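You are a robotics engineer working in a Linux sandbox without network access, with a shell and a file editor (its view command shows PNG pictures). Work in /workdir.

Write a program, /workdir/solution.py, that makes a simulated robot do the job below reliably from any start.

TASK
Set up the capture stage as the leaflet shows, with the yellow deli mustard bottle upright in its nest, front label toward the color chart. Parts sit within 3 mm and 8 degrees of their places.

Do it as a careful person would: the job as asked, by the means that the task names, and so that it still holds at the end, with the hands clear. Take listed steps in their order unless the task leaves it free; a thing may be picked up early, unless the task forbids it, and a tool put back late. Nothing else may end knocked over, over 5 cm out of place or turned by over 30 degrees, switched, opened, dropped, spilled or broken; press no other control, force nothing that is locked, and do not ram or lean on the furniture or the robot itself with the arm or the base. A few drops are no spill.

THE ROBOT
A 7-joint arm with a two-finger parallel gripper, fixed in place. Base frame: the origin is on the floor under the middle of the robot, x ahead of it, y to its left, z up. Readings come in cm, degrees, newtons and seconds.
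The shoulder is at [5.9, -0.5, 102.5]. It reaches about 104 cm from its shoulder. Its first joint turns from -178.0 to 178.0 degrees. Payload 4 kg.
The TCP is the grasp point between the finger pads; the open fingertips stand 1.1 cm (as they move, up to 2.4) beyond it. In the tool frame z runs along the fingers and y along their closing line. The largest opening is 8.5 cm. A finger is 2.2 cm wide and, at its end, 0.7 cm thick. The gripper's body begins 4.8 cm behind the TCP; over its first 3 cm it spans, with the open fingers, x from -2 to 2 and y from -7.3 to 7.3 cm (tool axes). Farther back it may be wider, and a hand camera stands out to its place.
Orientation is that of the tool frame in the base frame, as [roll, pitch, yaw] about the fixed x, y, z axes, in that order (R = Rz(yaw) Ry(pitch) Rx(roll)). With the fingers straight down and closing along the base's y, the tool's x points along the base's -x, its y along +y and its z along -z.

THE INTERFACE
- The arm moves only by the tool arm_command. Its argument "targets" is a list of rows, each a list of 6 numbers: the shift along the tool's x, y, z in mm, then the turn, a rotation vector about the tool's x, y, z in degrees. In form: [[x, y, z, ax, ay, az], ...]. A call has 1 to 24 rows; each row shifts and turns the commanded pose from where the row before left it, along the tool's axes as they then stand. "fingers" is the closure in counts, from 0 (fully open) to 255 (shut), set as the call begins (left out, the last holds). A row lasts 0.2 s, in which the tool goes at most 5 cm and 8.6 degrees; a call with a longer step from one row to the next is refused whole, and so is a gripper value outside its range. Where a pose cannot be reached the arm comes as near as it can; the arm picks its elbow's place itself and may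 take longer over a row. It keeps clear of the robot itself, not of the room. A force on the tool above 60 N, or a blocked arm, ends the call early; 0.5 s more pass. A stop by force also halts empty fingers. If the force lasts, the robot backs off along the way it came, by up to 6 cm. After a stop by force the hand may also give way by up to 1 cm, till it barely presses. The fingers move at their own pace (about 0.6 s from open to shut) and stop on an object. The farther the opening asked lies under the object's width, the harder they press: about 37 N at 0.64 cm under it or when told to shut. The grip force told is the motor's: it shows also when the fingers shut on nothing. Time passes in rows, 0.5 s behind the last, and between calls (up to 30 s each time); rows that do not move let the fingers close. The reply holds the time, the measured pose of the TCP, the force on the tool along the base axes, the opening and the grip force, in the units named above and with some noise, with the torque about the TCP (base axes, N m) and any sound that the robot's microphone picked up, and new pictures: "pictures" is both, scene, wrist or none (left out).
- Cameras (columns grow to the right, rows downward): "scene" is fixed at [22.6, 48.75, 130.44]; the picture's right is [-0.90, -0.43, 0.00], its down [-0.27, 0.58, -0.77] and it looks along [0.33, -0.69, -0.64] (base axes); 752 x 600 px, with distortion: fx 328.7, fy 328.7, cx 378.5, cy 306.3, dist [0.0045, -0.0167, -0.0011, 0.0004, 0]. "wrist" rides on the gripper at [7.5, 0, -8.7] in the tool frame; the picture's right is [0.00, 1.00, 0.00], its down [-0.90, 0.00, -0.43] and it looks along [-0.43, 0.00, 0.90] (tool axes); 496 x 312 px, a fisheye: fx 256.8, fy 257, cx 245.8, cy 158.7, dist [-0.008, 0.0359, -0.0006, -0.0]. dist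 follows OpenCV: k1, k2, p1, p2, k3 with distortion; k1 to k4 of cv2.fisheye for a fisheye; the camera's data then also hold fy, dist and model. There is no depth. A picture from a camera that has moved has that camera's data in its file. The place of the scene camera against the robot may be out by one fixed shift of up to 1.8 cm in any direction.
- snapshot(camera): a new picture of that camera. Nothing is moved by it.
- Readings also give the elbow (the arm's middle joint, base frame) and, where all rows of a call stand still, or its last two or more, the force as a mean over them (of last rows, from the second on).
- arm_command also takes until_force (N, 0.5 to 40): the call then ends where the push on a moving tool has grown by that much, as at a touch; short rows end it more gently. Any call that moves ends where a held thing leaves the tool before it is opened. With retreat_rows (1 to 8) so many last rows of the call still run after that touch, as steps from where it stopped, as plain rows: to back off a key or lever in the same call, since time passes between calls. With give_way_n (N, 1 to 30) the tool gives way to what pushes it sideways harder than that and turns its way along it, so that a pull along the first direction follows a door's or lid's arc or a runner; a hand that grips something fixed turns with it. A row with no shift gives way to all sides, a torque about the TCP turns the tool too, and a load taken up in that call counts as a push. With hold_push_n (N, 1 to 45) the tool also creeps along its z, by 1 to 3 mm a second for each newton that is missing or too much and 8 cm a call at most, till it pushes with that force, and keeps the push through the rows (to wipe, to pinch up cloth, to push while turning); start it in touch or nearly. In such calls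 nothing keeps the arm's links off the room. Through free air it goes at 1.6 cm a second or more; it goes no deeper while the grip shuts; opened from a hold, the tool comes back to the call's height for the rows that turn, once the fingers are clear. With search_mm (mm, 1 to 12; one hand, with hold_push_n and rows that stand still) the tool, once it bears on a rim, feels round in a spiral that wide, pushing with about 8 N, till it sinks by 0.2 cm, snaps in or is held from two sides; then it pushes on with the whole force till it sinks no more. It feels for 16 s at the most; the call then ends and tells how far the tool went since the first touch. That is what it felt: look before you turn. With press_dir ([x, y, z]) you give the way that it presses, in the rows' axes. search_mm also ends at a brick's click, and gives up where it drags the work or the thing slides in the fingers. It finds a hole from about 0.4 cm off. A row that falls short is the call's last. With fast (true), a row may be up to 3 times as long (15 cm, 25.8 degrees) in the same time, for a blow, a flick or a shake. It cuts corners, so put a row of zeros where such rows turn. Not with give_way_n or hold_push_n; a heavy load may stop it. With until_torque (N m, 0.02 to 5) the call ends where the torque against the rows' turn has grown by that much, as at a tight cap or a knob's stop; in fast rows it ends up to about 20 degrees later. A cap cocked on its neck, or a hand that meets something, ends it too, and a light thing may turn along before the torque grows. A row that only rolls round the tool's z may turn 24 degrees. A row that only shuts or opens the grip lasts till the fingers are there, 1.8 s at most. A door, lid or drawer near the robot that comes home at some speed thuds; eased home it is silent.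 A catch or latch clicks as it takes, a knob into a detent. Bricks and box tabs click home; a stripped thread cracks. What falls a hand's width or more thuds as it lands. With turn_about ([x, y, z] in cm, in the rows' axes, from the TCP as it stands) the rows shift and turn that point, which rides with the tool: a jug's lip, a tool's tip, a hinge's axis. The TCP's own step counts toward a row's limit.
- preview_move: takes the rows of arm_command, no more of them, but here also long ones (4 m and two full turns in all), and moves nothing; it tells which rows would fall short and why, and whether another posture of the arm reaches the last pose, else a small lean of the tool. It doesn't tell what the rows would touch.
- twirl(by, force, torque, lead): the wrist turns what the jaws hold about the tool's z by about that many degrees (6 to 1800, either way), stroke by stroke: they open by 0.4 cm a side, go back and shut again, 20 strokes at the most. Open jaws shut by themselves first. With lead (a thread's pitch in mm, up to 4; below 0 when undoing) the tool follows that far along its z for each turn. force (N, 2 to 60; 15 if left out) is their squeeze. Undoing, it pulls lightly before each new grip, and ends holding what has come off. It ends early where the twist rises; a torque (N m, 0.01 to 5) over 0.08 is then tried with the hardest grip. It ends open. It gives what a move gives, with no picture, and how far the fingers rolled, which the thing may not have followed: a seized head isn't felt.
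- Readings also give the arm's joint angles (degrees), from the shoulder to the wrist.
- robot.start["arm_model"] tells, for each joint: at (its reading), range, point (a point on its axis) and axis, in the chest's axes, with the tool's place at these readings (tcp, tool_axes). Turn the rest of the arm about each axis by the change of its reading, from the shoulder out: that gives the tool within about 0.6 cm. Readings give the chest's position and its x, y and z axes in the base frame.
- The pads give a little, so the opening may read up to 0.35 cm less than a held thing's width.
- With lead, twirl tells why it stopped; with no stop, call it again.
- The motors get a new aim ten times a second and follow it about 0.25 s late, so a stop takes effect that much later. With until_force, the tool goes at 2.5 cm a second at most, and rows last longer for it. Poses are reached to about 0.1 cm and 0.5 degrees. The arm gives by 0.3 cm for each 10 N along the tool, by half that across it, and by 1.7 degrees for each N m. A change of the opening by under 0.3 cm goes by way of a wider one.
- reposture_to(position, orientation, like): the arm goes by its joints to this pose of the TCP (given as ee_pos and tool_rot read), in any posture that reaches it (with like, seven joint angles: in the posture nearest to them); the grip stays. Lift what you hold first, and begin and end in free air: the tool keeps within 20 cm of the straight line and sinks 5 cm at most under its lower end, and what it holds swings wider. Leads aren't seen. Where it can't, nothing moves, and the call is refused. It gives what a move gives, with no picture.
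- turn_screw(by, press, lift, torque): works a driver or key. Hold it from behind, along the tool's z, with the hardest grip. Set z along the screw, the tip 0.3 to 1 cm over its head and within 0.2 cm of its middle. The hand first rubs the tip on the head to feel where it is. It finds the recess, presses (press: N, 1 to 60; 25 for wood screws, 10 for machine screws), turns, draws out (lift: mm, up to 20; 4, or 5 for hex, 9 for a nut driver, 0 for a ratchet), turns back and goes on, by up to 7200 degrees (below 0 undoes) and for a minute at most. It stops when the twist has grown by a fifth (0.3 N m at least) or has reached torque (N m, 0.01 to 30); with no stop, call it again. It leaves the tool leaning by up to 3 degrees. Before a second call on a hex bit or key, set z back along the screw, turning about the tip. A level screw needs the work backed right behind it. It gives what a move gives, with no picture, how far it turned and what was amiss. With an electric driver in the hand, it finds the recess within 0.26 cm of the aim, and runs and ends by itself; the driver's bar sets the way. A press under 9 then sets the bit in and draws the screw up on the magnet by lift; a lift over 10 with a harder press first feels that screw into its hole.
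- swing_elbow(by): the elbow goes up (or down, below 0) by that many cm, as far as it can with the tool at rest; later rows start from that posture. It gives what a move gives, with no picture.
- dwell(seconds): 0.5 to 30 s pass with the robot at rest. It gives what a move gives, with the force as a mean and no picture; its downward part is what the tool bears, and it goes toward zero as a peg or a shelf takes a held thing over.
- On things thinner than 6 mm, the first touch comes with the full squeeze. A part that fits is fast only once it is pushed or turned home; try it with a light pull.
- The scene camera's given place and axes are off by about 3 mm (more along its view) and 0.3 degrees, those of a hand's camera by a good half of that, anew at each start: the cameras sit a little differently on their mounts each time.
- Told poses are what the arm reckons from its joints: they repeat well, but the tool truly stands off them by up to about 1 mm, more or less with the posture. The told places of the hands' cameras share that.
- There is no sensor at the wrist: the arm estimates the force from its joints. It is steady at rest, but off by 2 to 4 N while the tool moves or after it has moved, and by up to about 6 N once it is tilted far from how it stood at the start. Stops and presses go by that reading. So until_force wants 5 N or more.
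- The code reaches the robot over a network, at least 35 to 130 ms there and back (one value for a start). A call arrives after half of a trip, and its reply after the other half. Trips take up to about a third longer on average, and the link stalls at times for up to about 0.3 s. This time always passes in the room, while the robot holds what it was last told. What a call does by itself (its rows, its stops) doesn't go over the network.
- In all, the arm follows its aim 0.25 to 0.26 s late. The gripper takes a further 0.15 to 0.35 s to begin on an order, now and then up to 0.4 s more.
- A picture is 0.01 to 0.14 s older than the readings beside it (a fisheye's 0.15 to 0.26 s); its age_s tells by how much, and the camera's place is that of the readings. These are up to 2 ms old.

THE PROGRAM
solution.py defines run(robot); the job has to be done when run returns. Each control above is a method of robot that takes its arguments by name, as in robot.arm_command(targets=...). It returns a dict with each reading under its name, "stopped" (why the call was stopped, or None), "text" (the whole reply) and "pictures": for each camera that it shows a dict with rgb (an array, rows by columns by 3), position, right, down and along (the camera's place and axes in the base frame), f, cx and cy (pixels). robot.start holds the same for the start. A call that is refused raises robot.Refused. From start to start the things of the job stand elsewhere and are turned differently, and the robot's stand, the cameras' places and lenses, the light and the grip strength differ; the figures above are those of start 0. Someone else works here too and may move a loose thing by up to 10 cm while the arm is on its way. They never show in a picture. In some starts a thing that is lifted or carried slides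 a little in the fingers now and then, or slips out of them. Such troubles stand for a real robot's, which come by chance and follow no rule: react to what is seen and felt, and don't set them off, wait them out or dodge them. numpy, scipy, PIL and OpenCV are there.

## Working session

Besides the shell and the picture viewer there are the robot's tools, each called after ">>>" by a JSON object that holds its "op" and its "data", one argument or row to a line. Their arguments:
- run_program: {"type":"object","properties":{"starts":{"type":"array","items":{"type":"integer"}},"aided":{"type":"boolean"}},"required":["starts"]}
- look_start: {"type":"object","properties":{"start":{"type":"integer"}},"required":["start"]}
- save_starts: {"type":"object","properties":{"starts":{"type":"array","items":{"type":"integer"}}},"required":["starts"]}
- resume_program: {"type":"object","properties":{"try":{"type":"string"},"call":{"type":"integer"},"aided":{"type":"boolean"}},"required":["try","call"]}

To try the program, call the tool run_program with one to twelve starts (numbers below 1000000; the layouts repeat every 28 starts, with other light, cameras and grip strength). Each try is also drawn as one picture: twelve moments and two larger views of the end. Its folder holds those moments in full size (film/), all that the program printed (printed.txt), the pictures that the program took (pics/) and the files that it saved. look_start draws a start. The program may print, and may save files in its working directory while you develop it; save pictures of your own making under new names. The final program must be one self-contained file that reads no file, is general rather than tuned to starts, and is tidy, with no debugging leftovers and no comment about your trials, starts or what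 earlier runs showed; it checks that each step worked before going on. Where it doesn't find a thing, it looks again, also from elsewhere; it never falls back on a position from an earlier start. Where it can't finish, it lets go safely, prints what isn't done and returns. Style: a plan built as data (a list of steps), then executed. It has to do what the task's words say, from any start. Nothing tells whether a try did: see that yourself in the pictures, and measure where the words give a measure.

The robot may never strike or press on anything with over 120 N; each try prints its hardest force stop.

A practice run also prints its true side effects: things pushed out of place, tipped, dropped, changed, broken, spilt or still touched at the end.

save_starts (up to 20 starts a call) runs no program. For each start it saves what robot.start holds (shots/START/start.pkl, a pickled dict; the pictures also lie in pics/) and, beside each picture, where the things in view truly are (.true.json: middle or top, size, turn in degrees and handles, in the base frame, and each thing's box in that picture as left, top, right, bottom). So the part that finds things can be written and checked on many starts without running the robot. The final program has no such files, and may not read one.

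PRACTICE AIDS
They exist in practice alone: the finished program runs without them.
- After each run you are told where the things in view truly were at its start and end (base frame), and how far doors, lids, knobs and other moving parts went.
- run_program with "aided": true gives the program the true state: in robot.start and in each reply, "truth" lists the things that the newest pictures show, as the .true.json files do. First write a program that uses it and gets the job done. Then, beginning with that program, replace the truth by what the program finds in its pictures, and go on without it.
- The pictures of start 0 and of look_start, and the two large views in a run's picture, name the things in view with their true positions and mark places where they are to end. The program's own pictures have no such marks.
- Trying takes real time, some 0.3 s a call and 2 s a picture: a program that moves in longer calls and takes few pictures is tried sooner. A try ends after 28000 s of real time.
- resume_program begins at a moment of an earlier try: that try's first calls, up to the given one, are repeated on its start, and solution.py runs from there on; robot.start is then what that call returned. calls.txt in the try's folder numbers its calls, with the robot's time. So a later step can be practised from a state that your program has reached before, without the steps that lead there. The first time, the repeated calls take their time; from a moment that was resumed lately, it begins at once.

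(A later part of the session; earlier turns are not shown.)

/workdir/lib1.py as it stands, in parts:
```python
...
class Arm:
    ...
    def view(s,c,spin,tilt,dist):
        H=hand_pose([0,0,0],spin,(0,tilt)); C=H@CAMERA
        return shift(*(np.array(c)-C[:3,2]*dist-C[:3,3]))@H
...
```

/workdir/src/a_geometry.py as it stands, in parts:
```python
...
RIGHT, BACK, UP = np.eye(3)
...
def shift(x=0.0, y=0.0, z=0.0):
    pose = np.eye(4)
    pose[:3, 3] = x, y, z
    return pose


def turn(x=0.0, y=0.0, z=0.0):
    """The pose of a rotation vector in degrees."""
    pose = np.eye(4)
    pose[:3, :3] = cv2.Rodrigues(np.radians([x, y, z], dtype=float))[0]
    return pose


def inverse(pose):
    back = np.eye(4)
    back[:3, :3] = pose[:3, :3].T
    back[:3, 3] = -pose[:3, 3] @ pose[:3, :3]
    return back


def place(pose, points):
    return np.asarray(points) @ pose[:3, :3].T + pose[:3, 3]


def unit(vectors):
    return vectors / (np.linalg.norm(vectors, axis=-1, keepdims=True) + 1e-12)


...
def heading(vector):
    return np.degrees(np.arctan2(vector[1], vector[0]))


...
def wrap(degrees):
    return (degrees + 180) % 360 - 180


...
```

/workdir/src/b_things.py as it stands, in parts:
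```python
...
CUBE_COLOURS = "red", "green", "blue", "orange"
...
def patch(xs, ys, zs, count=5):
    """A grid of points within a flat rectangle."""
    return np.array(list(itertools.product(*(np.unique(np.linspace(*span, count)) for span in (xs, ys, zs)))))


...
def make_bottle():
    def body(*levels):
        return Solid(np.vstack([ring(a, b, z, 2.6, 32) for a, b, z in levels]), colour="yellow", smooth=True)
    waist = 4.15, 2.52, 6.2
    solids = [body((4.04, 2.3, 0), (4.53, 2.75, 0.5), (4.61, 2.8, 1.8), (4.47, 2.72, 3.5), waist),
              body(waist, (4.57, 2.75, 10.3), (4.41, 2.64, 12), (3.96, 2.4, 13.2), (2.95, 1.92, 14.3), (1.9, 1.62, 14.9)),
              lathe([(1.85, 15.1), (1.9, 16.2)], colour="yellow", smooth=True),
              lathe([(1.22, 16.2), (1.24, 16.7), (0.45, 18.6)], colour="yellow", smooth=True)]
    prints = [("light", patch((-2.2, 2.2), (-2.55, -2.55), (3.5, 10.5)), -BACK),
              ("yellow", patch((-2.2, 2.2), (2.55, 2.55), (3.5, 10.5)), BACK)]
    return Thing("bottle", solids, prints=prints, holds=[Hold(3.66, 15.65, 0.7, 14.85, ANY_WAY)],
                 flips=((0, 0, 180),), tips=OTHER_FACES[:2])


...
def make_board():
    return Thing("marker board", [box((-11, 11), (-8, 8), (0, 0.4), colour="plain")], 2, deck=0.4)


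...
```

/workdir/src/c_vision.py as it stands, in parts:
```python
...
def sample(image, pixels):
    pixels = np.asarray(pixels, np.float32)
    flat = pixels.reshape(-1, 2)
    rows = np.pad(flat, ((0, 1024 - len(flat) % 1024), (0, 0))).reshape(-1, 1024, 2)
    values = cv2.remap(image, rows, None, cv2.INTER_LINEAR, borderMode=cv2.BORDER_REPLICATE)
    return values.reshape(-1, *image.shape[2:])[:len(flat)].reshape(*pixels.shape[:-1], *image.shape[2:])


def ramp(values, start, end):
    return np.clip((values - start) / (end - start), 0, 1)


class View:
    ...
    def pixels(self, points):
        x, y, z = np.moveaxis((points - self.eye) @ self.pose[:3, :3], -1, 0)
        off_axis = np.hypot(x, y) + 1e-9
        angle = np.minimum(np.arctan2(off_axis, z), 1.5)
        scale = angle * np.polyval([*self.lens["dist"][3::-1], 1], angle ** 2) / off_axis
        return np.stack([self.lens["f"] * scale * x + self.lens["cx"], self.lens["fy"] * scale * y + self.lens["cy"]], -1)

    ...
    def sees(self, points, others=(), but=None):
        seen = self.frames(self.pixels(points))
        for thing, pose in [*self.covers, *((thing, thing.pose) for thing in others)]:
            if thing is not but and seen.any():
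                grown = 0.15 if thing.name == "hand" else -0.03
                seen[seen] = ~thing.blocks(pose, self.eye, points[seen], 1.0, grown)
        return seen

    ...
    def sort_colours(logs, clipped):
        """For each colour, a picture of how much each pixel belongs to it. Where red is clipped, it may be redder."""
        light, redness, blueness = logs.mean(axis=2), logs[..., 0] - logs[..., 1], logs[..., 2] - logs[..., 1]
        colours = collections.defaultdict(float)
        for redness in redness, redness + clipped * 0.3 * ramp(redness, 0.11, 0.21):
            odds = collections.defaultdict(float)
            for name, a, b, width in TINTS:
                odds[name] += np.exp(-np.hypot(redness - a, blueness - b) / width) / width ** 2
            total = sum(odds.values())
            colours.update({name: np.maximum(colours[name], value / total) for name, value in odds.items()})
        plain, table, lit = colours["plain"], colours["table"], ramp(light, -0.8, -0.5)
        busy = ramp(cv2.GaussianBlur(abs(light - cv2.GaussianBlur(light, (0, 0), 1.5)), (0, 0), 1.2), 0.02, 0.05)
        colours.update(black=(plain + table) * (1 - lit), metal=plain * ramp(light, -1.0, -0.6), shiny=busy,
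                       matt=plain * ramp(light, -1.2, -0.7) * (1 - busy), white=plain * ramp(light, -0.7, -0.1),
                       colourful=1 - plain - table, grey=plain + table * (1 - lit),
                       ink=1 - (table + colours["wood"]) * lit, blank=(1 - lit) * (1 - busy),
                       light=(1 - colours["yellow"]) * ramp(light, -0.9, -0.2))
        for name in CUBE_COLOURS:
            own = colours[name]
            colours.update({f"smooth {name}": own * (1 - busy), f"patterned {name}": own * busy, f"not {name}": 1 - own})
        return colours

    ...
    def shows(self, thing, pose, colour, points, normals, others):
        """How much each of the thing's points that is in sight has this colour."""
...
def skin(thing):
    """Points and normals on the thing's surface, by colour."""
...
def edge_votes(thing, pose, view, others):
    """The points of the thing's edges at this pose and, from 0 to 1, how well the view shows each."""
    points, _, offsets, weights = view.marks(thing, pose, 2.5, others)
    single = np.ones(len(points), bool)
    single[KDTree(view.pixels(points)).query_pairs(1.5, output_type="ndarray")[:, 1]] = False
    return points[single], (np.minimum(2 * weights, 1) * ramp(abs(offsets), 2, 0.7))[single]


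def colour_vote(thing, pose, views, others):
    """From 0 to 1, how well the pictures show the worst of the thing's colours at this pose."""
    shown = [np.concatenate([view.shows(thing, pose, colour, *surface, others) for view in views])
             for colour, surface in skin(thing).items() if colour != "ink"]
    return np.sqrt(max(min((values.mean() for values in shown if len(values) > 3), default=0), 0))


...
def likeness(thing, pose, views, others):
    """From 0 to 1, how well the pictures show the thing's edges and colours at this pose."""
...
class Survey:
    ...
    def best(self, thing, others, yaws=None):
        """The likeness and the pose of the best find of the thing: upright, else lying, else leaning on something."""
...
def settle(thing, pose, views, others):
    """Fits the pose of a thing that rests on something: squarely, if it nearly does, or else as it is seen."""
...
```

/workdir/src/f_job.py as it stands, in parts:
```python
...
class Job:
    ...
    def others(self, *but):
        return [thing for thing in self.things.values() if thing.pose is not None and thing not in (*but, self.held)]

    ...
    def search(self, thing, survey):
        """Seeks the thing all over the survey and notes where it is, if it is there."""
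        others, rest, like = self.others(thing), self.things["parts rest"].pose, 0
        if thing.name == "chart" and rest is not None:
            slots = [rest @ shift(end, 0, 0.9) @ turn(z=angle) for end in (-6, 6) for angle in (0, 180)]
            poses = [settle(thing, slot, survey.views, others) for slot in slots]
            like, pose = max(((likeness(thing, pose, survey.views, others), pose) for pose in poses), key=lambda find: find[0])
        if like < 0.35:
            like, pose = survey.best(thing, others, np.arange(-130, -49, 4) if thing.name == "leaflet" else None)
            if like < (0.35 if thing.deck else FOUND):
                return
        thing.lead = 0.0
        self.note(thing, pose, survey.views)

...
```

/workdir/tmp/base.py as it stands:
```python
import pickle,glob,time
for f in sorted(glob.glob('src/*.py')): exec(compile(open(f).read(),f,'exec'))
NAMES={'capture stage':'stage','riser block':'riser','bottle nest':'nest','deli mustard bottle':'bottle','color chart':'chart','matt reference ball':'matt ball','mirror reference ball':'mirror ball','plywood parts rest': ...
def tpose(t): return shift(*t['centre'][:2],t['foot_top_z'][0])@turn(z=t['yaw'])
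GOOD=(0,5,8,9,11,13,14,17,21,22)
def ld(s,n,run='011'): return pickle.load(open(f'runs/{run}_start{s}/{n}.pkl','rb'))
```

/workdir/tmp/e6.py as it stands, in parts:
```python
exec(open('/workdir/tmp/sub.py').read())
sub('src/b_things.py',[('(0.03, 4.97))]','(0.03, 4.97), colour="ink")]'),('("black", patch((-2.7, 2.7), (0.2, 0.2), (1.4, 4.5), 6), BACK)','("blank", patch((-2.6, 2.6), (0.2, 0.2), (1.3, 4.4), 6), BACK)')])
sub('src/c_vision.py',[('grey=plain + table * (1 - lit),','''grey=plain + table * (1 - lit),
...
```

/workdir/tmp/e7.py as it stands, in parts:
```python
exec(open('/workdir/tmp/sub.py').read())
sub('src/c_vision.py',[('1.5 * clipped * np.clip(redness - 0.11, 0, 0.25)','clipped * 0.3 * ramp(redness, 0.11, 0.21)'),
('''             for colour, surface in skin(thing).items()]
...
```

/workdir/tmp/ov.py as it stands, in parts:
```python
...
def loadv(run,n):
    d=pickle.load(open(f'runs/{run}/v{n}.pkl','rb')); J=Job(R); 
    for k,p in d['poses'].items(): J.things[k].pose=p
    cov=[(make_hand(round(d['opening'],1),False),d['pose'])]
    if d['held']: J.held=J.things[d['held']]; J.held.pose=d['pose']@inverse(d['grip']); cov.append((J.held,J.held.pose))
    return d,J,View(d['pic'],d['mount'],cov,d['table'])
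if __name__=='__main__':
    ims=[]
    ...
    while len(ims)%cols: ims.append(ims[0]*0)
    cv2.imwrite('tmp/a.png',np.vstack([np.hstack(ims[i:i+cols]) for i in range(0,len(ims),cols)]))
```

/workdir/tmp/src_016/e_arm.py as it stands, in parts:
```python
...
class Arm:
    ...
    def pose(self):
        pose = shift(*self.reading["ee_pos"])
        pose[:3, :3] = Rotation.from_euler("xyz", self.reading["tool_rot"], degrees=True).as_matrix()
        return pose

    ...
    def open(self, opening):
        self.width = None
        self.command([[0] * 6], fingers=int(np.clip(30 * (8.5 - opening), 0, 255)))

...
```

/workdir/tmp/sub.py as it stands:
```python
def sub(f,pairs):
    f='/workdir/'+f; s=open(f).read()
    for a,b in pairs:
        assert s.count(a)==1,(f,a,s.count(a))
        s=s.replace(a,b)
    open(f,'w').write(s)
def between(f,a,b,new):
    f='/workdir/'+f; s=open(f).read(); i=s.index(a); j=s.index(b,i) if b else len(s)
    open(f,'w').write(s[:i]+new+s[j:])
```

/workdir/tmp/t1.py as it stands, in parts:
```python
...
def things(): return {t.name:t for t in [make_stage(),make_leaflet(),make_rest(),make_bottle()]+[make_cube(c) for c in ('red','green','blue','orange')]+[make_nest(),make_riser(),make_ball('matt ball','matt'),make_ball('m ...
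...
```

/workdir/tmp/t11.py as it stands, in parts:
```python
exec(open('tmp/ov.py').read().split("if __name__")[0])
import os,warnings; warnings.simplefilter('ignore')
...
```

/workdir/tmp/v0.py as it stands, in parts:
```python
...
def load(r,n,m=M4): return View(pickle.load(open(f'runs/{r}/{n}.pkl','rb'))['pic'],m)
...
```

```bash
cd /workdir && sed -n '/MOVE orange cube/,/SITS orange/p' runs/017_start25/log.txt | cut -c1-230 | head -70
```

```text
[193 348s c46] MOVE orange cube True cost 9.0 w 3.0 roll -106 spin -24->-95 lean [-0. 40.]->[-0. 40.] [56.14 53.01 74.  ] -> [64.62 15.49 75.39]
[198 359s c46] look 44 [54.19 54.   81.9 ] J [ 73  72  30  41  12  68 -92] op 4.55
[198 359s c46] confirm orange cube True [56.04 53.02 74.  ] like 0.82 lead 0.71 err [-0.06  0.02 -0.  ] yaw 0.0 tilt 0.0/0
[200 362s c46]   feel True [0.   0.05 0.03] [ 0.07 -0.03  0.16] F [0.8, -0.2, 2.8]
[201 363s c46]   feel True [-0.01 -0.07 -0.01] [ 0.07 -0.03  0.16] F [-0.2, -1.3, 1.5]
[203 366s c46]   closed 2.99 34.8
[205 369s c46] look 45 [54.14 53.88 79.08] J [ 73  74  30  41  12  67 -94] op 2.99
[205 369s c46]   grip True votes 0.89/74 in tool [ 0.66 -0.01  2.39] err [-0.    0.03 -0.13] yaw -0.1 tilt 0.7/0
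[205 369s c47]   way 31 top 87.7 swing -70 strain 1.8 roll -105->-129
[209 379s c47] look 46 [64.68 17.56 80.45] J [  40   77   38   32   -3   96 -117] op 2.99
[209 379s c47]   grip True votes 1.00/79 in tool [ 0.6  -0.01  2.36] err [ 0.02  0.11 -0.01] yaw -0.2 tilt 6.2/6
[209 379s c47]   stage [61.93  8.01 73.99] -95.43
[209 379s c47] EXC in grasp_at Trouble('it sits in the fingers so that it cannot be put there') t: 378.7 | ee_pos: [64.68, 17.56, 80.45] | tool_rot: [179.8, -39.2, -94.9] | wrist_force: [0.7, 0.1, -0.4] | mean force: [0.6, 0.18, -
[209 379s c47] >> put_away 
[209 379s c47] >> set_down 
[209 379s c47]   way 19 top 89.4 swing 95 strain 1.8 roll -129->-79
[212 386s c47] look 47 [79.96 41.92 78.8 ] J [ 48  72  25  50  17  27 -60] op 2.99
[212 386s c47]   grip True votes 0.93/79 in tool [0.63 0.01 2.36] err [-0.11 -0.02  0.09] yaw -0.4 tilt 0.2/1
[214 389s c47]   feel True [-0.01  0.06  0.25] [-0.01 -0.16  0.3 ] F [1.8, -1.0, 5.5]
[218 394s c47] look 48 [79.87 42.   81.54] J [ 48  69  24  51  17  28 -58] op 4.6
[218 394s c47] confirm orange cube True [82.04 42.05 74.  ] like 0.73 lead 0.76 err [-0.06  0.05 -0.  ] yaw 0.4 tilt 0.0/0
[218 394s c47] MOVE orange cube True cost 9.2 w 3.0 roll -65 spin 0->-95 lean [-0. 40.]->[-0. 40.] [82.04 42.05 74.  ] -> [64.66 15.58 75.39]
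[223 399s c48] look 49 [79.95 42.02 81.96] J [ 43  69  17  43  14  38 -50] op 4.6
[223 399s c48] confirm orange cube True [82.08 42.02 74.  ] like 0.85 lead 0.75 err [-0.02  0.02 -0.  ] yaw 0.4 tilt 0.0/0
[225 402s c48]   feel True [ 0.05 -0.   -0.05] [-0.15 -0.2  -0.01] F [0.3, -0.4, 1.7]
[226 403s c48]   feel True [-0.   -0.07  0.01] [-0.23 -0.1  -0.08] F [0.6, -2.0, 0.1]
[228 405s c48]   closed 3.04 35.0
[230 408s c48] look 50 [80.   41.96 79.15] J [ 43  72  18  43  15  36 -51] op 3.04
[230 408s c48]   grip True votes 0.98/67 in tool [0.66 0.03 2.41] err [-0.05  0.04  0.02] yaw -1.3 tilt 0.7/0
[230 408s c48]   way 19 top 89.1 swing -96 strain 1.9 roll -62->-129
[233 415s c48] look 51 [64.91 17.63 80.46] J [  39   78   36   29   -2   98 -119] op 2.99
[233 415s c48]   grip True votes 0.96/61 in tool [0.57 0.   2.74] err [-0.02 -0.03 -0.21] yaw 0.5 tilt 1.9/5
[233 415s c48]   stage [61.91  8.01 73.99] -95.46
[235 417s c48]   feel True [ 0.06 -0.03 -0.08] [0.03 0.1  0.09] F [0.7, 0.8, -1.0]
[236 419s c48] STOP stopped in row 6: the force on the tool changed by as much as was asked; the commanded pose now lies on the row's line, as far along as the tool got [64.86 17.65 79.8 ] [0.7, -0.5, 1.5]
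[236 419s c48]   feel False [-0.01 -0.04  1.22] [-0.39 -0.02 -0.08] F [0.7, -0.5, 1.5]
[238 421s c48] look 52 [64.86 17.67 80.8 ] J [  39   76   36   32   -2   96 -118] op 2.99
[238 421s c48]   grip True votes 0.92/60 in tool [0.55 0.   2.75] err [-0.06 -0.02 -0.15] yaw 0.4 tilt 0.2/7
[238 421s c48]   stage [61.92  8.02 73.98] -95.44
[240 423s c48]   feel True [-0.04  0.06  0.01] [0.2  0.02 0.3 ] F [1.2, 0.5, -0.3]
[241 425s c48] STOP stopped in row 6: the force on the tool changed by as much as was asked; the commanded pose now lies on the row's line, as far along as the tool got [64.92 17.76 79.83] [0.2, -0.2, 0.9]
[241 425s c48]   feel False [0.05 0.07 1.25] [-0.   -0.04  0.26] F [0.2, -0.2, 0.9]
[243 427s c48] look 53 [64.88 17.63 80.81] J [  39   76   36   32   -2   96 -118] op 2.99
[243 427s c48]   grip True votes 0.91/58 in tool [0.58 0.   2.74] err [-0.05 -0.08 -0.12] yaw 0.3 tilt 0.2/7
[243 427s c48]   stage [61.93  8.01 73.98] -95.42
[245 429s c48]   feel True [ 0.    0.01 -0.  ] [-0.16 -0.03 -0.27] F [0.9, 0.0, -0.2]
[246 431s c48] STOP stopped in row 6: the force on the tool changed by as much as was asked; the commanded pose now lies on the row's line, as far along as the tool got [65.05 17.65 79.83] [0.3, -0.7, 0.2]
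[246 431s c48]   feel False [-0.01 -0.04  1.26] [-0.26 -0.02  0.03] F [0.3, -0.7, 0.2]
[248 433s c48] look 54 [65.01 17.78 80.78] J [  39   76   35   32   -2   95 -118] op 2.99
[248 433s c48]   grip True votes 0.95/58 in tool [0.6  0.   2.74] err [-0.01 -0.04 -0.15] yaw 0.6 tilt 0.0/8
[248 433s c48]   stage [61.92  8.01 73.98] -95.43
[250 435s c48]   feel True [ 0.05 -0.01 -0.07] [-0.03  0.11  0.11] F [0.5, 0.0, -0.5]
[251 437s c48] STOP stopped in row 6: the force on the tool changed by as much as was asked; the commanded pose now lies on the row's line, as far along as the tool got [64.94 17.81 79.87] [0.2, -1.1, 0.6]
[251 437s c48]   feel False [-0.01 -0.05  1.31] [-0.08 -0.37 -0.33] F [0.2, -1.1, 0.6]
[253 439s c48] look 55 [65.   17.87 80.8 ] J [  38   76   35   32   -2   95 -118] op 2.99
[253 439s c48]   grip True votes 0.94/58 in tool [ 0.57 -0.02  2.74] err [ 0.   -0.11 -0.16] yaw -0.3 tilt 0.5/8
[253 439s c48]   stage [61.93  8.   73.98] -95.44
[255 441s c48]   feel True [ 0.04 -0.01  0.03] [-0.02 -0.03 -0.29] F [0.9, -0.5, -0.3]
[256 443s c48] STOP stopped in row 6: the force on the tool changed by as much as was asked; the commanded pose now lies on the row's line, as far along as the tool got [64.8  17.82 79.84] [0.6, 0.0, -1.1]
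[256 443s c48]   feel False [ 0.03 -0.    1.26] [-0.23 -0.09 -0.13] F [0.6, 0.0, -1.1]
[258 445s c48] look 56 [64.79 17.78 80.8 ] J [  39   75   35   33   -2   95 -118] op 2.99
[258 445s c48]   grip True votes 0.94/58 in tool [ 0.55 -0.03  2.74] err [ 0.   -0.1  -0.17] yaw 0.5 tilt 0.3/8
[258 445s c48]   stage [61.94  8.01 73.98] -95.41
[260 447s c48]   feel True [ 0.06 -0.06  0.  ] [-0.12 -0.05  0.43] F [0.3, -0.1, -0.3]
[261 449s c48] STOP stopped in row 7: the force on the tool changed by as much as was asked; the commanded pose now lies on the row's line, as far along as the tool got [64.75 17.6  79.83] [1.2, 0.4, 0.3]
[261 449s c48]   feel False [ 0.08 -0.08  1.24] [-0.26 -0.43 -0.26] F [1.2, 0.4, 0.3]
[263 451s c48] look 57 [64.64 17.69 80.8 ] J [  39   75   35   34   -2   94 -118] op 2.99
[263 451s c48]   grip True votes 0.95/57 in tool [ 0.56 -0.03  2.74] err [-0.04 -0.09 -0.16] yaw -0.3 tilt 0.2/8
[263 451s c48]   stage [61.93  8.02 73.98] -95.44
[265 454s c48]   feel True [ 0.04 -0.09  0.02] [-0.36  0.02 -0.3 ] F [0.5, 0.0, -0.3]
```

```bash
cd /workdir && sed -n '/^\[1[789][0-9] /,/SITS orange/p' runs/017_start13/log.txt | cut -c1-230 | head -90
```

```text
[170 311s c43] look 40 [65.38 18.8  86.87] J [  27   43   24   84  -38   46 -123] op 3.74
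[170 311s c43]   grip True votes 0.90/121 in tool [0.87 0.02 3.86] err [-0.05  0.1  -0.06] yaw 0.0 tilt 0.5/1
[170 311s c43]   stage [59.85  9.57 73.98] 13.60
[172 313s c43]   feel True [ 0.03  0.03 -0.05] [-0.13 -0.06 -0.19] F [1.0, 0.5, -0.1]
[173 316s c43]   feel True [0.02 0.03 0.09] [-0.13 -0.06 -0.19] F [0.8, 2.1, 3.2]
[177 321s c43] look 41 [65.31 18.91 89.07] J [  28   41   26   82  -36   49 -125] op 4.61
[177 321s c43] SITS mirror ball True [0.04 0.  ] like 0.73 err [-0.05  0.08 -0.01] yaw 0.0 tilt 0.0/0
[177 321s c45] >> find orange cube
[177 321s c45] >> inspect orange cube
[183 337s c45] look 42 [74.78 26.72 89.86] J [ -8  66 -46  49   4  59  70] op 8.5
[187 341s c46] look 43 [74.82 26.65 89.92] J [ -9  66 -45  49   4  58  70] op 8.5
[191 346s c46] look 44 [74.87 26.69 89.97] J [ -8  66 -45  49   3  58  70] op 8.5
[191 346s c46] confirm orange cube True [76.82 37.29 74.  ] like 0.84 lead 0.89 err [-0.08 -0.11  0.  ] yaw -0.1 tilt 0.0/0
[191 346s c46] confirm red cube True [45.85 30.05 74.  ] like 0.78 lead 0.72 err [-0.05 -0.05  0.  ] yaw 0.4 tilt 0.0/0
[191 346s c46] EXC in next_move Trouble('there is no way to grip it and bring it to its place') t: 345.5 | ee_pos: [74.87, 26.69, 89.97] | tool_rot: [180.0, -40.0, 79.8] | wrist_force: [1.8, 2.1, 0.6] | mean force: [1.7, 2.18, 0.4
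[193 349s c50] MOVE orange cube False cost 39.4 w 3.0 roll -85 spin -90->-60 lean [ -0. -47.]->[ -0. -47.] [76.82 37.29 74.  ] -> [46. 46. 74.]
[198 365s c50] look 45 [76.81 35.38 82.56] J [  6  81 -28  24 -20  70 -93] op 4.61
[198 365s c50] confirm orange cube True [76.82 37.34 74.  ] like 0.78 lead 0.61 err [-0.08 -0.06  0.  ] yaw -0.2 tilt 0.0/0
[200 369s c50]   feel True [ 0.07 -0.   -0.08] [-0.3   0.    0.11] F [1.3, 4.0, -0.1]
[201 370s c50]   feel True [-0.02 -0.06  0.09] [-0.2   0.    0.11] F [1.7, 2.0, -1.1]
[203 373s c50]   closed 2.99 25.2
[205 375s c50] look 46 [76.85 35.4  79.92] J [  6  83 -28  23 -20  69 -91] op 2.99
[205 375s c50]   grip True votes 0.98/74 in tool [0.34 0.03 2.92] err [-0.07 -0.    0.07] yaw -0.4 tilt 0.6/0
[205 375s c50] >> set_down 
[205 375s c50]   way 18 top 95.8 swing 30 strain 2.1 roll -86->-51
[209 383s c50] look 47 [46.96 44.41 79.77] J [  6  67 -40  76 -14  48 -76] op 2.99
[209 383s c50]   grip True votes 0.99/74 in tool [0.47 0.02 3.06] err [0.   0.04 0.02] yaw -0.2 tilt 2.9/4
[211 387s c50]   feel True [0.   0.02 0.24] [ 0.1  -0.02  0.21] F [2.8, 2.6, 2.9]
[215 392s c51] look 48 [46.96 44.29 82.64] J [  4  66 -42  76 -14  51 -75] op 4.61
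[215 392s c51] confirm orange cube True [45.94 46.   74.  ] like 0.75 lead 0.44 err [-0.06 -0.    0.  ] yaw 0.3 tilt 0.0/0
[215 392s c52] MOVE orange cube True cost 9.0 w 4.2 roll 116 spin 165->149 lean [ 0. -0.]->[0. 0.] [45.94 46.   74.  ] -> [51.8   9.68 75.38]
[221 405s c52] look 49 [45.96 46.03 81.98] J [ 26  65 -57  65  52  75  87] op 5.87
[221 405s c52] confirm orange cube True [46.   46.03 74.  ] like 0.77 lead 0.83 err [-0.    0.03 -0.  ] yaw 0.4 tilt 0.0/0
[223 408s c52]   feel True [ 0.02 -0.08 -0.1 ] [-0.03 -0.1   0.1 ] F [0.1, 0.7, 0.8]
[224 410s c52]   feel True [0.02 0.01 0.04] [-0.03 -0.1   0.1 ] F [0.4, 0.2, 0.5]
[226 412s c52]   closed 4.25 24.6
[228 414s c52] look 50 [46.   46.08 79.24] J [ 26  67 -56  66  54  72  86] op 4.25
[228 414s c52]   grip True votes 0.97/125 in tool [0.04 0.04 1.55] err [-0.02  0.03 -0.01] yaw 0.7 tilt 0.1/0
[228 414s c52]   way 22 top 89.7 swing -17 strain 0.0 roll 116->137
[231 422s c52] look 51 [51.8   9.67 80.49] J [-22  55 -58  99  54  59  92] op 4.18
[231 422s c52]   grip True votes 0.60/116 in tool [0.1  0.08 1.27] err [0.06 0.09 0.32] yaw -8.3 tilt 14.4/0
[231 422s c53]   stage [60.07  9.51 73.98] 13.43
[231 422s c53] EXC in grasp_at Trouble('it sits in the fingers so that it cannot be put there') t: 421.8 | ee_pos: [51.8, 9.67, 80.49] | tool_rot: [179.9, 0.0, 148.2] | wrist_force: [0.1, 0.8, 0.3] | mean force: [0.16, 0.88, 0.35]
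[231 422s c53] >> put_away 
[231 422s c53] >> set_down 
[231 422s c53]   way 28 top 88.2 swing -74 strain 0.0 roll 136->125
[235 432s c53] look 52 [ 53.8  -42.32  78.64] J [-61  73 -50  44  35  81 105] op 4.18
[235 432s c53]   grip True votes 0.60/117 in tool [0.13 0.14 1.27] err [ 0.15 -0.03  0.34] yaw -6.8 tilt 0.3/14
[237 435s c53] STOP stopped in row 7: the force on the tool changed by as much as was asked; the commanded pose now lies on the row's line, as far along as the tool got [ 53.84 -42.44  77.35] [0.1, 1.5, -0.2]
[237 435s c53]   feel False [ 0.1  -0.05  0.85] [ 0.03 -0.07  0.08] F [0.1, 1.5, -0.2]
[241 440s c53] look 53 [ 53.76 -42.42  82.34] J [-61  70 -50  42  33  84 105] op 5.83
[241 440s c53] confirm orange cube True [ 53.92 -41.72  74.  ] like 0.80 lead 0.84 err [ 0.02 -0.02  0.  ] yaw 0.9 tilt 0.0/0
[243 444s c54] MOVE orange cube True cost 8.9 w 4.2 roll 130 spin 89->148 lean [-0. -0.]->[0. 0.] [ 53.92 -41.72  74.  ] -> [52.02  9.64 75.38]
[247 450s c54] look 54 [ 53.9  -41.74  82.01] J [-58  64 -46  57  42  73 108] op 5.83
[247 450s c54] confirm orange cube True [ 53.98 -41.77  74.  ] like 0.69 lead 0.78 err [ 0.08 -0.07  0.  ] yaw -0.3 tilt 0.0/0
[249 453s c54]   feel True [-0.    0.14  0.01] [ 0.1  -0.    0.08] F [1.6, 0.1, 1.5]
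[250 454s c54]   feel True [-0.03 -0.01  0.01] [ 0.1  -0.    0.08] F [0.7, -0.4, 2.6]
[252 457s c54]   closed 4.25 24.3
[254 459s c54] look 55 [ 53.91 -41.83  79.1 ] J [-58  66 -45  58  43  71 106] op 4.25
[254 459s c54]   grip True votes 0.98/122 in tool [0.12 0.1  1.46] err [ 0.12 -0.02 -0.06] yaw -0.5 tilt 0.3/0
[254 459s c54]   way 28 top 88.2 swing 61 strain 0.0 roll 129->137
[258 468s c54] look 56 [52.01  9.49 80.48] J [-21  54 -57  98  52  58  93] op 4.25
[258 468s c54]   grip True votes 1.00/123 in tool [0.12 0.1  1.46] err [0.14 0.04 0.02] yaw -0.5 tilt 0.3/0
[258 468s c54]   stage [60.09  9.53 73.98] 13.43
[260 471s c54]   feel True [ 0.01 -0.02  0.09] [0.04 0.15 0.07] F [0.8, 1.2, -0.2]
[261 473s c54]   feel True [0.  0.  0.2] [-0.17 -0.19  0.07] F [1.0, 1.4, 5.7]
[265 478s c54] look 57 [52.09  9.53 83.13] J [-22  52 -58  98  50  61  95] op 5.04
[265 478s c54] SITS orange cube True [0.04 1.03] like 0.70 err [ 0.14  0.07 -0.02] yaw -0.6 tilt 0.0/0
```

```bash
cd /workdir && cp -r src tmp/src_017 && python3 - <<'E'
exec(open('tmp/sub.py').read())
sub('src/c_vision.py',[('''    """From 0 to 1, how well the pictures show the worst of the thing's colours at this pose."""
    shown = [np.concatenate([view.shows(thing, pose, colour, *surface, others) for view in views])
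             for colour, surface in skin(thing).items() if colour != "ink"]
    return np.sqrt(max(min((values.mean() for values in shown if len(values) > 3), default=0), 0))
''','''    """From 0 to 1, how well the pictures show the worst of the thing's colours. Mere ink counts only for lack of others."""
    shown = {colour: np.concatenate([view.shows(thing, pose, colour, *surface, others) for view in views])
             for colour, surface in skin(thing).items()}
    means = {colour: values.mean() for colour, values in shown.items() if len(values) > 3}
    ink = means.pop("ink", 0)
    return np.sqrt(max(min(means.values(), default=0.5 * ink), 0))
''')])
E
cat > tmp/t12.py <<'E'
# chart slots on the rest in the first survey
exec(open('tmp/ov.py').read().split("if __name__")[0])
import os,warnings; warnings.simplefilter('ignore')
np.set_printoptions(suppress=True,precision=2,linewidth=200)
seen=set()
for f in sorted(glob.glob('runs/0[12][3-9]_start*/'))[::-1]:
    run=f.split('/')[1]; s=run.split('start')[1]
    if s in seen or not os.path.exists(f+'v9.pkl'): continue
    seen.add(s); L=[loadv(run,n) for n in range(1,7)]; vs=[l[2] for l in L]; J=loadv(run,7)[1]; J.held=None
    T=[l[0]['truth']['chart'] for l in L if 'chart' in l[0]['truth']][0]; t=J.things['chart']; oth=[J.things[k] for k in ('stage','leaflet','marker board','parts rest','bottle')]
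    rest=J.things['parts rest'].pose; out=[]
    for end in (-6,6):
      for a in (0,180):
        p=settle(t,rest@shift(end,0,0.9)@turn(z=a),vs,oth); e=np.mean(np.concatenate([edge_votes(t,p,v,oth)[1] for v in vs]))
        out.append(f"{likeness(t,p,vs,oth):.2f}/e{e:.2f}/d{np.linalg.norm(place(p,t.middle)-T['centre']):.1f}/y{wrap(heading(p[:,0])-T['yaw']):.0f}")
    print(run,*out)
E
python3 tmp/t12.py
```

```text
017_start8 0.00/e0.32/d11.1/y171 0.00/e0.27/d11.4/y-9 0.04/e0.76/d0.8/y179 0.59/e0.69/d0.4/y-2
017_start7 0.02/e0.36/d11.4/y174 0.00/e0.30/d11.6/y-11 0.01/e0.79/d0.3/y180 0.56/e0.71/d0.2/y-3
017_start25 0.12/e0.43/d11.2/y-177 0.11/e0.36/d11.1/y3 0.47/e0.76/d0.2/y-180 0.43/e0.70/d0.1/y-0
017_start2 0.10/e0.40/d11.3/y-177 0.08/e0.34/d11.2/y3 0.46/e0.75/d0.1/y-179 0.43/e0.72/d0.1/y0
017_start16 0.12/e0.42/d11.8/y-177 0.11/e0.38/d11.7/y2 0.49/e0.78/d0.1/y180 0.44/e0.72/d0.2/y-1
017_start13 0.14/e0.45/d12.0/y-177 0.10/e0.36/d11.9/y1 0.49/e0.76/d0.3/y-180 0.45/e0.71/d0.3/y-0
016_start5 0.08/e0.31/d11.4/y-180 0.00/e0.26/d11.4/y-7 0.01/e0.82/d0.4/y-179 0.59/e0.72/d0.3/y0
014_start6 0.16/e0.45/d11.4/y176 0.13/e0.40/d11.4/y-4 0.53/e0.82/d0.1/y-180 0.48/e0.76/d0.1/y-0
014_start4 0.00/e0.42/d11.0/y-178 0.00/e0.27/d11.6/y-13 0.03/e0.79/d0.3/y-180 0.69/e0.69/d0.3/y-1
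014_start3 0.00/e0.34/d12.0/y171 0.00/e0.31/d12.3/y-11 0.05/e0.77/d0.2/y-180 0.67/e0.70/d0.2/y-1
014_start1 0.11/e0.40/d11.4/y-177 0.09/e0.34/d11.4/y2 0.48/e0.75/d0.1/y-179 0.44/e0.69/d0.1/y0
013_start0 0.14/e0.46/d11.2/y-178 0.11/e0.38/d11.2/y0 0.52/e0.80/d0.3/y-179 0.45/e0.72/d0.3/y-0
```

```bash
cd /workdir && python3 tmp/t11.py bottle; for r in 017_start7 017_start8 017_start16 017_start25 017_start13; do echo $r; grep -n 'search bottle\|confirm bottle' runs/$r/log.txt | cut -c1-150 | head -6; done; python3 - <<'E'
import pickle
T=pickle.load(open('/workdir/tmp/alltruth.pkl','rb'))
for s in sorted(T): 
    t=T[s]; b=t['deli mustard bottle']; c=t.get('color chart',{}); print(s,b['centre'],b['yaw'],'| chart',c.get('centre'),c.get('yaw'),'| stage',t['capture stage']['centre'],t['capture stage']['yaw'])
E
```

```text
8 like 0.70 e 0.87 thru 0.00| light 0.92/73 yellow nan/0 | flipped light nan/0 yellow 0.08/73 0.71
7 like 0.78 e 0.91 thru 0.00| light nan/0 yellow 0.66/74 | flipped light 0.32/74 yellow nan/0 0.76
25 like 0.72 e 0.81 thru 0.00| light nan/0 yellow nan/0 | flipped light nan/0 yellow nan/0 0.73
2 like 0.84 e 0.93 thru 0.00| light nan/0 yellow 0.62/25 | flipped light 0.38/25 yellow nan/0 0.84
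16 like 0.88 e 0.96 thru 0.26| light nan/0 yellow 0.78/3 | flipped light 0.21/3 yellow nan/0 0.89
13 like 0.79 e 0.94 thru 0.00| light 0.91/73 yellow nan/0 | flipped light nan/0 yellow 0.08/73 0.79
5 like 0.79 e 0.90 thru 0.44| light 0.88/31 yellow 0.64/25 | flipped light 0.35/25 yellow 0.07/31 0.79
6 like 0.80 e 0.90 thru 0.00| light 0.93/25 yellow nan/0 | flipped light nan/0 yellow 0.06/25 0.79
4 like 0.82 e 0.99 thru 0.00| light 0.91/77 yellow nan/0 | flipped light nan/0 yellow 0.08/77 0.82
3 like 0.85 e 0.95 thru 0.00| light nan/0 yellow 0.57/39 | flipped light 0.25/39 yellow nan/0 0.85
1 like 0.82 e 0.98 thru 0.00| light 0.93/73 yellow nan/0 | flipped light nan/0 yellow 0.07/73 0.83
0 like 0.85 e 0.96 thru 0.00| light 0.97/25 yellow 0.59/17 | flipped light 0.32/17 yellow 0.03/25 0.85
017_start7
14:[16 33s c8] search bottle True [77.47 31.81 74.02] like 0.82 lead 0.31 err [ 0.03  0.15 -0.38] yaw -0.9 tilt 0.4/0
185:[246 422s c45] confirm bottle True [77.4  31.75 74.4 ] like 0.85 lead 0.30 err [-0.1   0.05 -0.  ] yaw 0.4 tilt 0.0/0
197:[261 445s c45] confirm bottle True [57.92 56.42 74.  ] like 0.86 lead 0.30 err [-0.18  0.02 -0.  ] yaw 0.7 tilt 0.0/0
200:[266 452s c45] confirm bottle True [57.98 56.42 74.  ] like 0.82 lead 0.30 err [-0.12  0.02 -0.  ] yaw 0.5 tilt 0.0/0
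017_start8
13:[14 29s c5] search bottle True [64.27 42.4  73.94] like 0.80 lead 0.79 err [ 0.04  0.49 -0.46] yaw 0.8 tilt 0.2/0
220:[293 497s c57] confirm bottle True [64.12 41.87 74.4 ] like 0.85 lead 0.30 err [-0.08 -0.03 -0.  ] yaw 0.3 tilt 0.0/0
017_start16
13:[15 29s c3] search bottle True [59.   37.16 74.4 ] like 0.88 lead 0.21 err [ 0.1  -0.04 -0.  ] yaw -0.6 tilt 0.0/0
295:[357 601s c59] confirm bottle True [58.97 37.04 74.4 ] like 0.82 lead 0.30 err [ 0.07 -0.16 -0.  ] yaw -0.1 tilt 0.0/0
298:[362 613s c60] confirm bottle True [58.87 37.18 74.4 ] like 0.91 lead 0.30 err [-0.03 -0.02 -0.  ] yaw -0.6 tilt 0.0/0
312:[382 648s c60] confirm bottle True [58.82 36.63 74.4 ] like 0.85 lead 0.47 err [ 0.02 -0.07 -0.  ] yaw 0.7 tilt 0.0/0
315:[386 656s c60] confirm bottle True [58.8  36.68 74.4 ] like 0.90 lead 0.30 err [-0.   -0.02 -0.  ] yaw -0.2 tilt 0.0/0
017_start25
14:[16 33s c4] search bottle True [58.12 33.94 74.02] like 0.85 lead 0.00 err [-0.    0.19 -0.39] yaw -179.6 tilt 0.3/0
278:[350 591s c52] confirm bottle True [58.24 33.73 74.4 ] like 0.88 lead 0.00 err [ 0.14  0.03 -0.  ] yaw -179.4 tilt 0.0/0
280:[352 596s c52] confirm bottle True [58.21 33.7  74.4 ] like 0.86 lead 0.00 err [ 0.11 -0.   -0.  ] yaw -179.0 tilt 0.0/0
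282:[354 603s c52] confirm bottle True [58.22 33.7  74.4 ] like 0.84 lead 0.00 err [ 0.12 -0.   -0.  ] yaw -179.5 tilt 0.0/0
285:[358 608s c52] confirm bottle True [58.23 33.77 74.4 ] like 0.81 lead 0.00 err [ 0.13  0.07 -0.  ] yaw -179.4 tilt 0.0/0
017_start13
13:[15 28s c2] search bottle True [67.43 34.23 74.4 ] like 0.78 lead 0.78 err [ 0.13 -0.07 -0.  ] yaw -0.8 tilt 0.0/0
255:[344 600s c57] confirm bottle True [67.   34.31 74.4 ] like 0.85 lead 0.30 err [-0.1   0.01 -0.  ] yaw -0.7 tilt 0.0/0
0 [67.5, 32.7, 83.7] -144.0 | chart [63.7, -7.4, 77.4] -92.0 | stage [60.0, 11.0, 75.6] -88.0
1 [65.3, 48.8, 83.7] -61.0 | chart [63.9, -0.6, 77.4] -76.0 | stage [62.6, 22.7, 75.6] -97.0
2 [68.9, 32.4, 83.7] 60.0 | chart [61.0, -6.6, 77.4] -82.0 | stage [60.2, 10.9, 75.6] -91.0
3 [65.5, 30.1, 83.7] 174.0 | chart [63.0, -6.0, 77.4] -90.0 | stage [57.1, 11.9, 75.6] -84.0
4 [67.7, 32.4, 83.7] -66.0 | chart [63.4, -4.3, 77.4] -86.0 | stage [59.0, 13.0, 75.6] -90.0
5 [68.8, 34.3, 83.7] 40.0 | chart [68.0, -1.0, 77.4] -90.0 | stage [68.3, 16.5, 75.6] -93.0
6 [70.8, 34.1, 83.7] -113.0 | chart [62.5, -10.4, 77.4] -96.0 | stage [63.6, 13.0, 75.6] -96.0
7 [77.5, 31.7, 83.7] 96.0 | chart [74.4, -15.5, 77.4] -83.0 | stage [65.4, 7.1, 75.6] -90.0
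8 [64.2, 41.9, 83.7] -64.0 | chart [66.4, 0.1, 77.4] -89.0 | stage [55.4, 18.5, 75.6] -2.0
9 [55.7, 39.0, 83.7] 2.0 | chart [66.3, 3.7, 77.4] -92.0 | stage [53.1, 21.8, 75.6] -94.0
10 [62.6, 51.4, 83.7] 130.0 | chart [67.9, 0.8, 77.4] -100.0 | stage [62.6, 23.7, 75.6] -96.0
11 [61.9, 39.1, 83.7] 9.0 | chart [62.0, 5.5, 77.4] -87.0 | stage [61.1, 22.7, 75.6] -91.0
12 [55.1, 39.4, 83.7] -167.0 | chart [59.2, 4.2, 77.4] -91.0 | stage [51.7, 23.1, 75.6] -86.0
13 [67.3, 34.3, 83.7] -65.0 | chart [63.0, -11.0, 77.4] -90.0 | stage [59.9, 9.5, 75.6] 14.0
14 [72.6, 38.8, 83.7] -176.0 | chart [70.7, -2.2, 77.4] -75.0 | stage [61.9, 18.2, 75.6] 92.0
15 [64.5, 46.7, 83.7] 127.0 | chart [63.0, 9.0, 77.4] -90.0 | stage [60.1, 27.3, 75.6] -93.0
16 [58.9, 37.2, 83.7] 77.0 | chart [58.0, -1.0, 77.4] -90.0 | stage [57.1, 17.9, 75.6] -92.0
17 [74.4, 29.8, 83.7] 131.0 | chart [73.1, -9.1, 77.4] -90.0 | stage [69.0, 13.0, 75.6] -90.0
18 [55.9, 35.3, 83.7] -24.0 | chart [57.8, -6.1, 77.4] -91.0 | stage [54.0, 13.0, 75.6] -90.0
19 [60.0, 34.3, 83.7] 177.0 | chart [61.7, -5.0, 77.4] -88.0 | stage [55.9, 12.8, 75.6] -92.0
20 [71.3, 26.0, 83.7] 110.0 | chart [71.3, -14.8, 77.4] -91.0 | stage [64.9, 6.1, 75.6] -88.0
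21 [55.7, 45.3, 83.7] 1.0 | chart [57.7, 8.5, 77.4] -92.0 | stage [53.9, 25.6, 75.6] -91.0
22 [60.4, 36.1, 83.7] 100.0 | chart [66.3, -5.3, 77.4] -89.0 | stage [68.7, 12.1, 75.6] -88.0
23 [69.2, 28.3, 83.7] 61.0 | chart [66.6, -13.1, 77.4] -90.0 | stage [63.7, 9.2, 75.6] -93.0
24 [74.5, 35.6, 83.7] -1.0 | chart [68.0, -11.0, 77.4] -90.0 | stage [62.8, 8.9, 75.6] -91.0
25 [58.1, 33.7, 83.7] -78.0 | chart [63.0, -11.0, 77.4] -90.0 | stage [61.9, 7.9, 75.6] -95.0
26 [63.8, 35.7, 83.7] -121.0 | chart [65.2, -0.8, 77.4] -91.0 | stage [61.1, 17.7, 75.6] -83.0
27 [60.4, 40.1, 83.7] -75.0 | chart [55.5, -0.9, 77.4] -85.0 | stage [53.3, 16.0, 75.6] -89.0
```

```bash
cd /workdir && cat > tmp/t13.py <<'E'
# unwrap the bottle's broad faces from survey views
exec(open('tmp/ov.py').read().split("if __name__")[0])
import os
ims=[]; seen=set()
for f in sorted(glob.glob('runs/0[12][3-9]_start*/'))[::-1]:
    run=f.split('/')[1]; s=run.split('start')[1]
    if s in seen or not os.path.exists(f+'v9.pkl'): continue
    seen.add(s); best={}
    for n in range(1,9):
        d,J,v=loadv(run,n); T=d['truth'].get('bottle')
        if not T: continue
        t=J.things['bottle']; P=shift(*T['centre'])@turn(z=T['yaw'])@shift(*-t.middle)
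        for side in (-1,1):
            c=unit(place(inverse(P),v.eye)-[0,side*2.6,7])[1]*side
            if c>best.get(side,(0.35,))[0] and v.sees(place(P,[[0,side*2.6,1],[0,side*2.6,13]])).all():
                X,Z=np.meshgrid(np.linspace(-4,4,80),np.linspace(13.5,0,135)); Y=side*2.65*(1-np.minimum(abs(X)/4.45,1)**2.6)**(1/2.6)
                uv=v.pixels(place(P,np.dstack([X,Y,Z]))); a=sample(v.lens['rgb'],uv)[:,:,::-1]; b=np.repeat((sample(v.colours['yellow'],uv)*255).astype(np.uint8)[:,:,None],3,2)
                im=cv2.resize(np.vstack([a,b]),None,fx=1.5,fy=1.5); cv2.putText(im,f'{s} {side} {c:.2f}',(2,12),0,.4,(0,0,255),1); best[side]=(c,im)
    ims+=[(side,im) for side,(c,im) in best.items()]
ims=[im for _,im in sorted(ims,key=lambda x:x[0])]
cv2.imwrite('tmp/a.png',np.hstack(ims))
E
python3 tmp/t13.py
```

```text
(no output)
```

View /workdir/tmp/a.png

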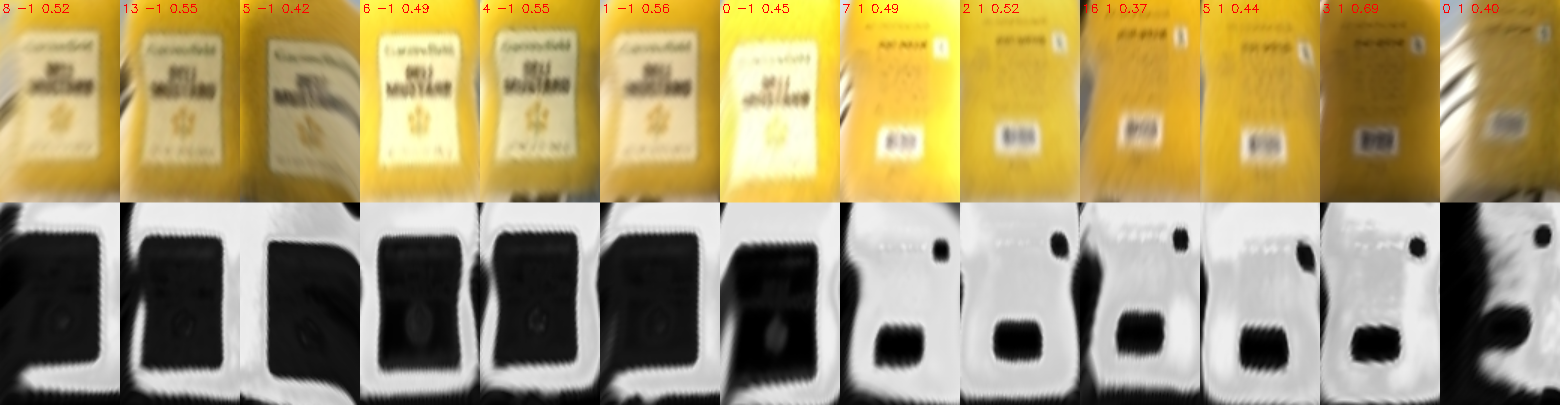

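```bash
cd /workdir && python3 - <<'E'
exec(open('tmp/sub.py').read())
sub('src/b_things.py',[('''    prints = [("light", patch((-2.2, 2.2), (-2.55, -2.55), (3.5, 10.5)), -BACK),
              ("yellow", patch((-2.2, 2.2), (2.55, 2.55), (3.5, 10.5)), BACK)]''',
'''    prints = [("not yellow", patch((-1.6, 1.6), (-2.6, -2.6), (6.4, 9.8)), -BACK),
              ("yellow", patch((-1.6, 1.6), (2.6, 2.6), (6.4, 9.8)), BACK)]''')])
sub('src/c_vision.py',[('''light=(1 - colours["yellow"]) * ramp(light, -0.9, -0.2))
        for name in CUBE_COLOURS:''','''light=ramp(light, -0.9, -0.2))
        for name in *CUBE_COLOURS, "yellow":''')])
E
python3 tmp/t11.py bottle; python3 tmp/t11.py stage
```

```text
8 like 0.70 e 0.87 thru 0.00| not yellow 0.93/75 yellow nan/0 | flipped not yellow nan/0 yellow 0.07/75 0.71
7 like 0.78 e 0.91 thru 0.00| not yellow nan/0 yellow 0.85/75 | flipped not yellow 0.15/75 yellow nan/0 0.76
25 like 0.72 e 0.81 thru 0.00| not yellow nan/0 yellow nan/0 | flipped not yellow nan/0 yellow nan/0 0.73
2 like 0.84 e 0.93 thru 0.00| not yellow nan/0 yellow 0.82/25 | flipped not yellow 0.18/25 yellow nan/0 0.84
16 like 0.88 e 0.96 thru 0.26| not yellow nan/0 yellow nan/0 | flipped not yellow nan/0 yellow nan/0 0.89
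13 like 0.79 e 0.94 thru 0.00| not yellow 0.93/74 yellow nan/0 | flipped not yellow nan/0 yellow 0.07/74 0.79
5 like 0.79 e 0.90 thru 0.44| not yellow 0.93/31 yellow 0.80/25 | flipped not yellow 0.20/25 yellow 0.07/31 0.79
6 like 0.80 e 0.90 thru 0.00| not yellow 0.93/25 yellow nan/0 | flipped not yellow nan/0 yellow 0.07/25 0.79
4 like 0.82 e 0.99 thru 0.00| not yellow 0.93/75 yellow nan/0 | flipped not yellow nan/0 yellow 0.07/75 0.82
3 like 0.85 e 0.95 thru 0.00| not yellow nan/0 yellow 0.78/27 | flipped not yellow 0.22/27 yellow nan/0 0.85
1 like 0.82 e 0.98 thru 0.00| not yellow 0.94/75 yellow nan/0 | flipped not yellow nan/0 yellow 0.06/75 0.83
0 like 0.85 e 0.96 thru 0.00| not yellow 0.96/25 yellow 0.66/22 | flipped not yellow 0.34/22 yellow 0.04/25 0.85
8 like 0.71 e 0.84 thru 0.00| light 0.79/16 light 0.86/20 light 0.86/20 light 0.80/16 light 0.85/22 | flipped light 0.13/16 light 0.27/29 light 0.34/25 light 0.03/20 light 0.29/16 0.61
7 like 0.78 e 0.90 thru 0.00| light 0.90/16 light 0.97/20 light 0.93/20 light 0.90/16 light 0.90/14 | flipped light 0.07/12 light 0.06/30 light 0.11/30 light 0.25/18 light 0.10/18 0.67
25 like 0.82 e 0.91 thru 0.00| light 0.91/16 light 0.97/20 light 0.96/20 light 0.95/24 light 0.83/24 | flipped light 0.03/12 light 0.01/30 light 0.05/30 light 0.17/20 light 0.16/24 0.69
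2 like 0.84 e 0.94 thru 0.00| light 0.96/16 light 0.97/20 light 0.98/20 light 0.95/24 light 0.90/24 | flipped light 0.04/12 light 0.03/30 light 0.06/30 light 0.19/20 light 0.20/24 0.70
16 like 0.83 e 0.95 thru 0.00| light 0.93/16 light 0.98/20 light 0.99/20 light 0.97/20 light 0.96/20 | flipped light 0.06/12 light 0.06/30 light 0.08/30 light 0.20/20 light 0.20/23 0.71
13 like 0.79 e 0.91 thru 0.00| light 0.72/14 light 0.95/29 light 0.81/29 light 0.90/16 light 0.91/24 | flipped light 0.21/20 light 0.26/29 light 0.34/25 light 0.05/24 light 0.24/16 0.70
5 like 0.88 e 0.92 thru 0.00| light 0.93/16 light 0.93/20 light 0.97/20 light 0.80/10 light 0.99/16 | flipped light 0.01/10 light 0.01/30 light 0.02/30 light 0.10/20 light 0.00/18 0.74
6 like 0.82 e 0.94 thru 0.00| light 0.94/16 light 0.99/20 light 0.98/20 light 0.94/14 light 0.96/16 | flipped light 0.06/12 light 0.06/30 light 0.08/30 light 0.22/18 light 0.02/16 0.70
4 like 0.82 e 0.95 thru 0.00| light 0.95/16 light 0.96/20 light 0.98/20 light 0.95/22 light 0.83/22 | flipped light 0.06/12 light 0.05/30 light 0.08/30 light 0.21/20 light 0.28/23 0.71
3 like 0.80 e 0.90 thru 0.00| light 0.94/16 light 0.88/20 light 0.92/20 light 0.89/16 light 0.94/16 | flipped light 0.06/12 light 0.05/30 light 0.06/30 light 0.23/16 light 0.20/19 0.67
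1 like 0.79 e 0.91 thru 0.00| light 0.94/16 light 0.97/21 light 0.99/20 light 0.99/10 light 0.98/16 | flipped light 0.04/12 light 0.03/30 light 0.08/30 light 0.23/20 light 0.07/14 0.65
0 like 0.82 e 0.95 thru 0.00| light 0.93/16 light 0.97/20 light 0.97/20 light 0.93/24 light 0.86/24 | flipped light 0.08/12 light 0.06/30 light 0.09/30 light 0.20/20 light 0.27/24 0.71
```

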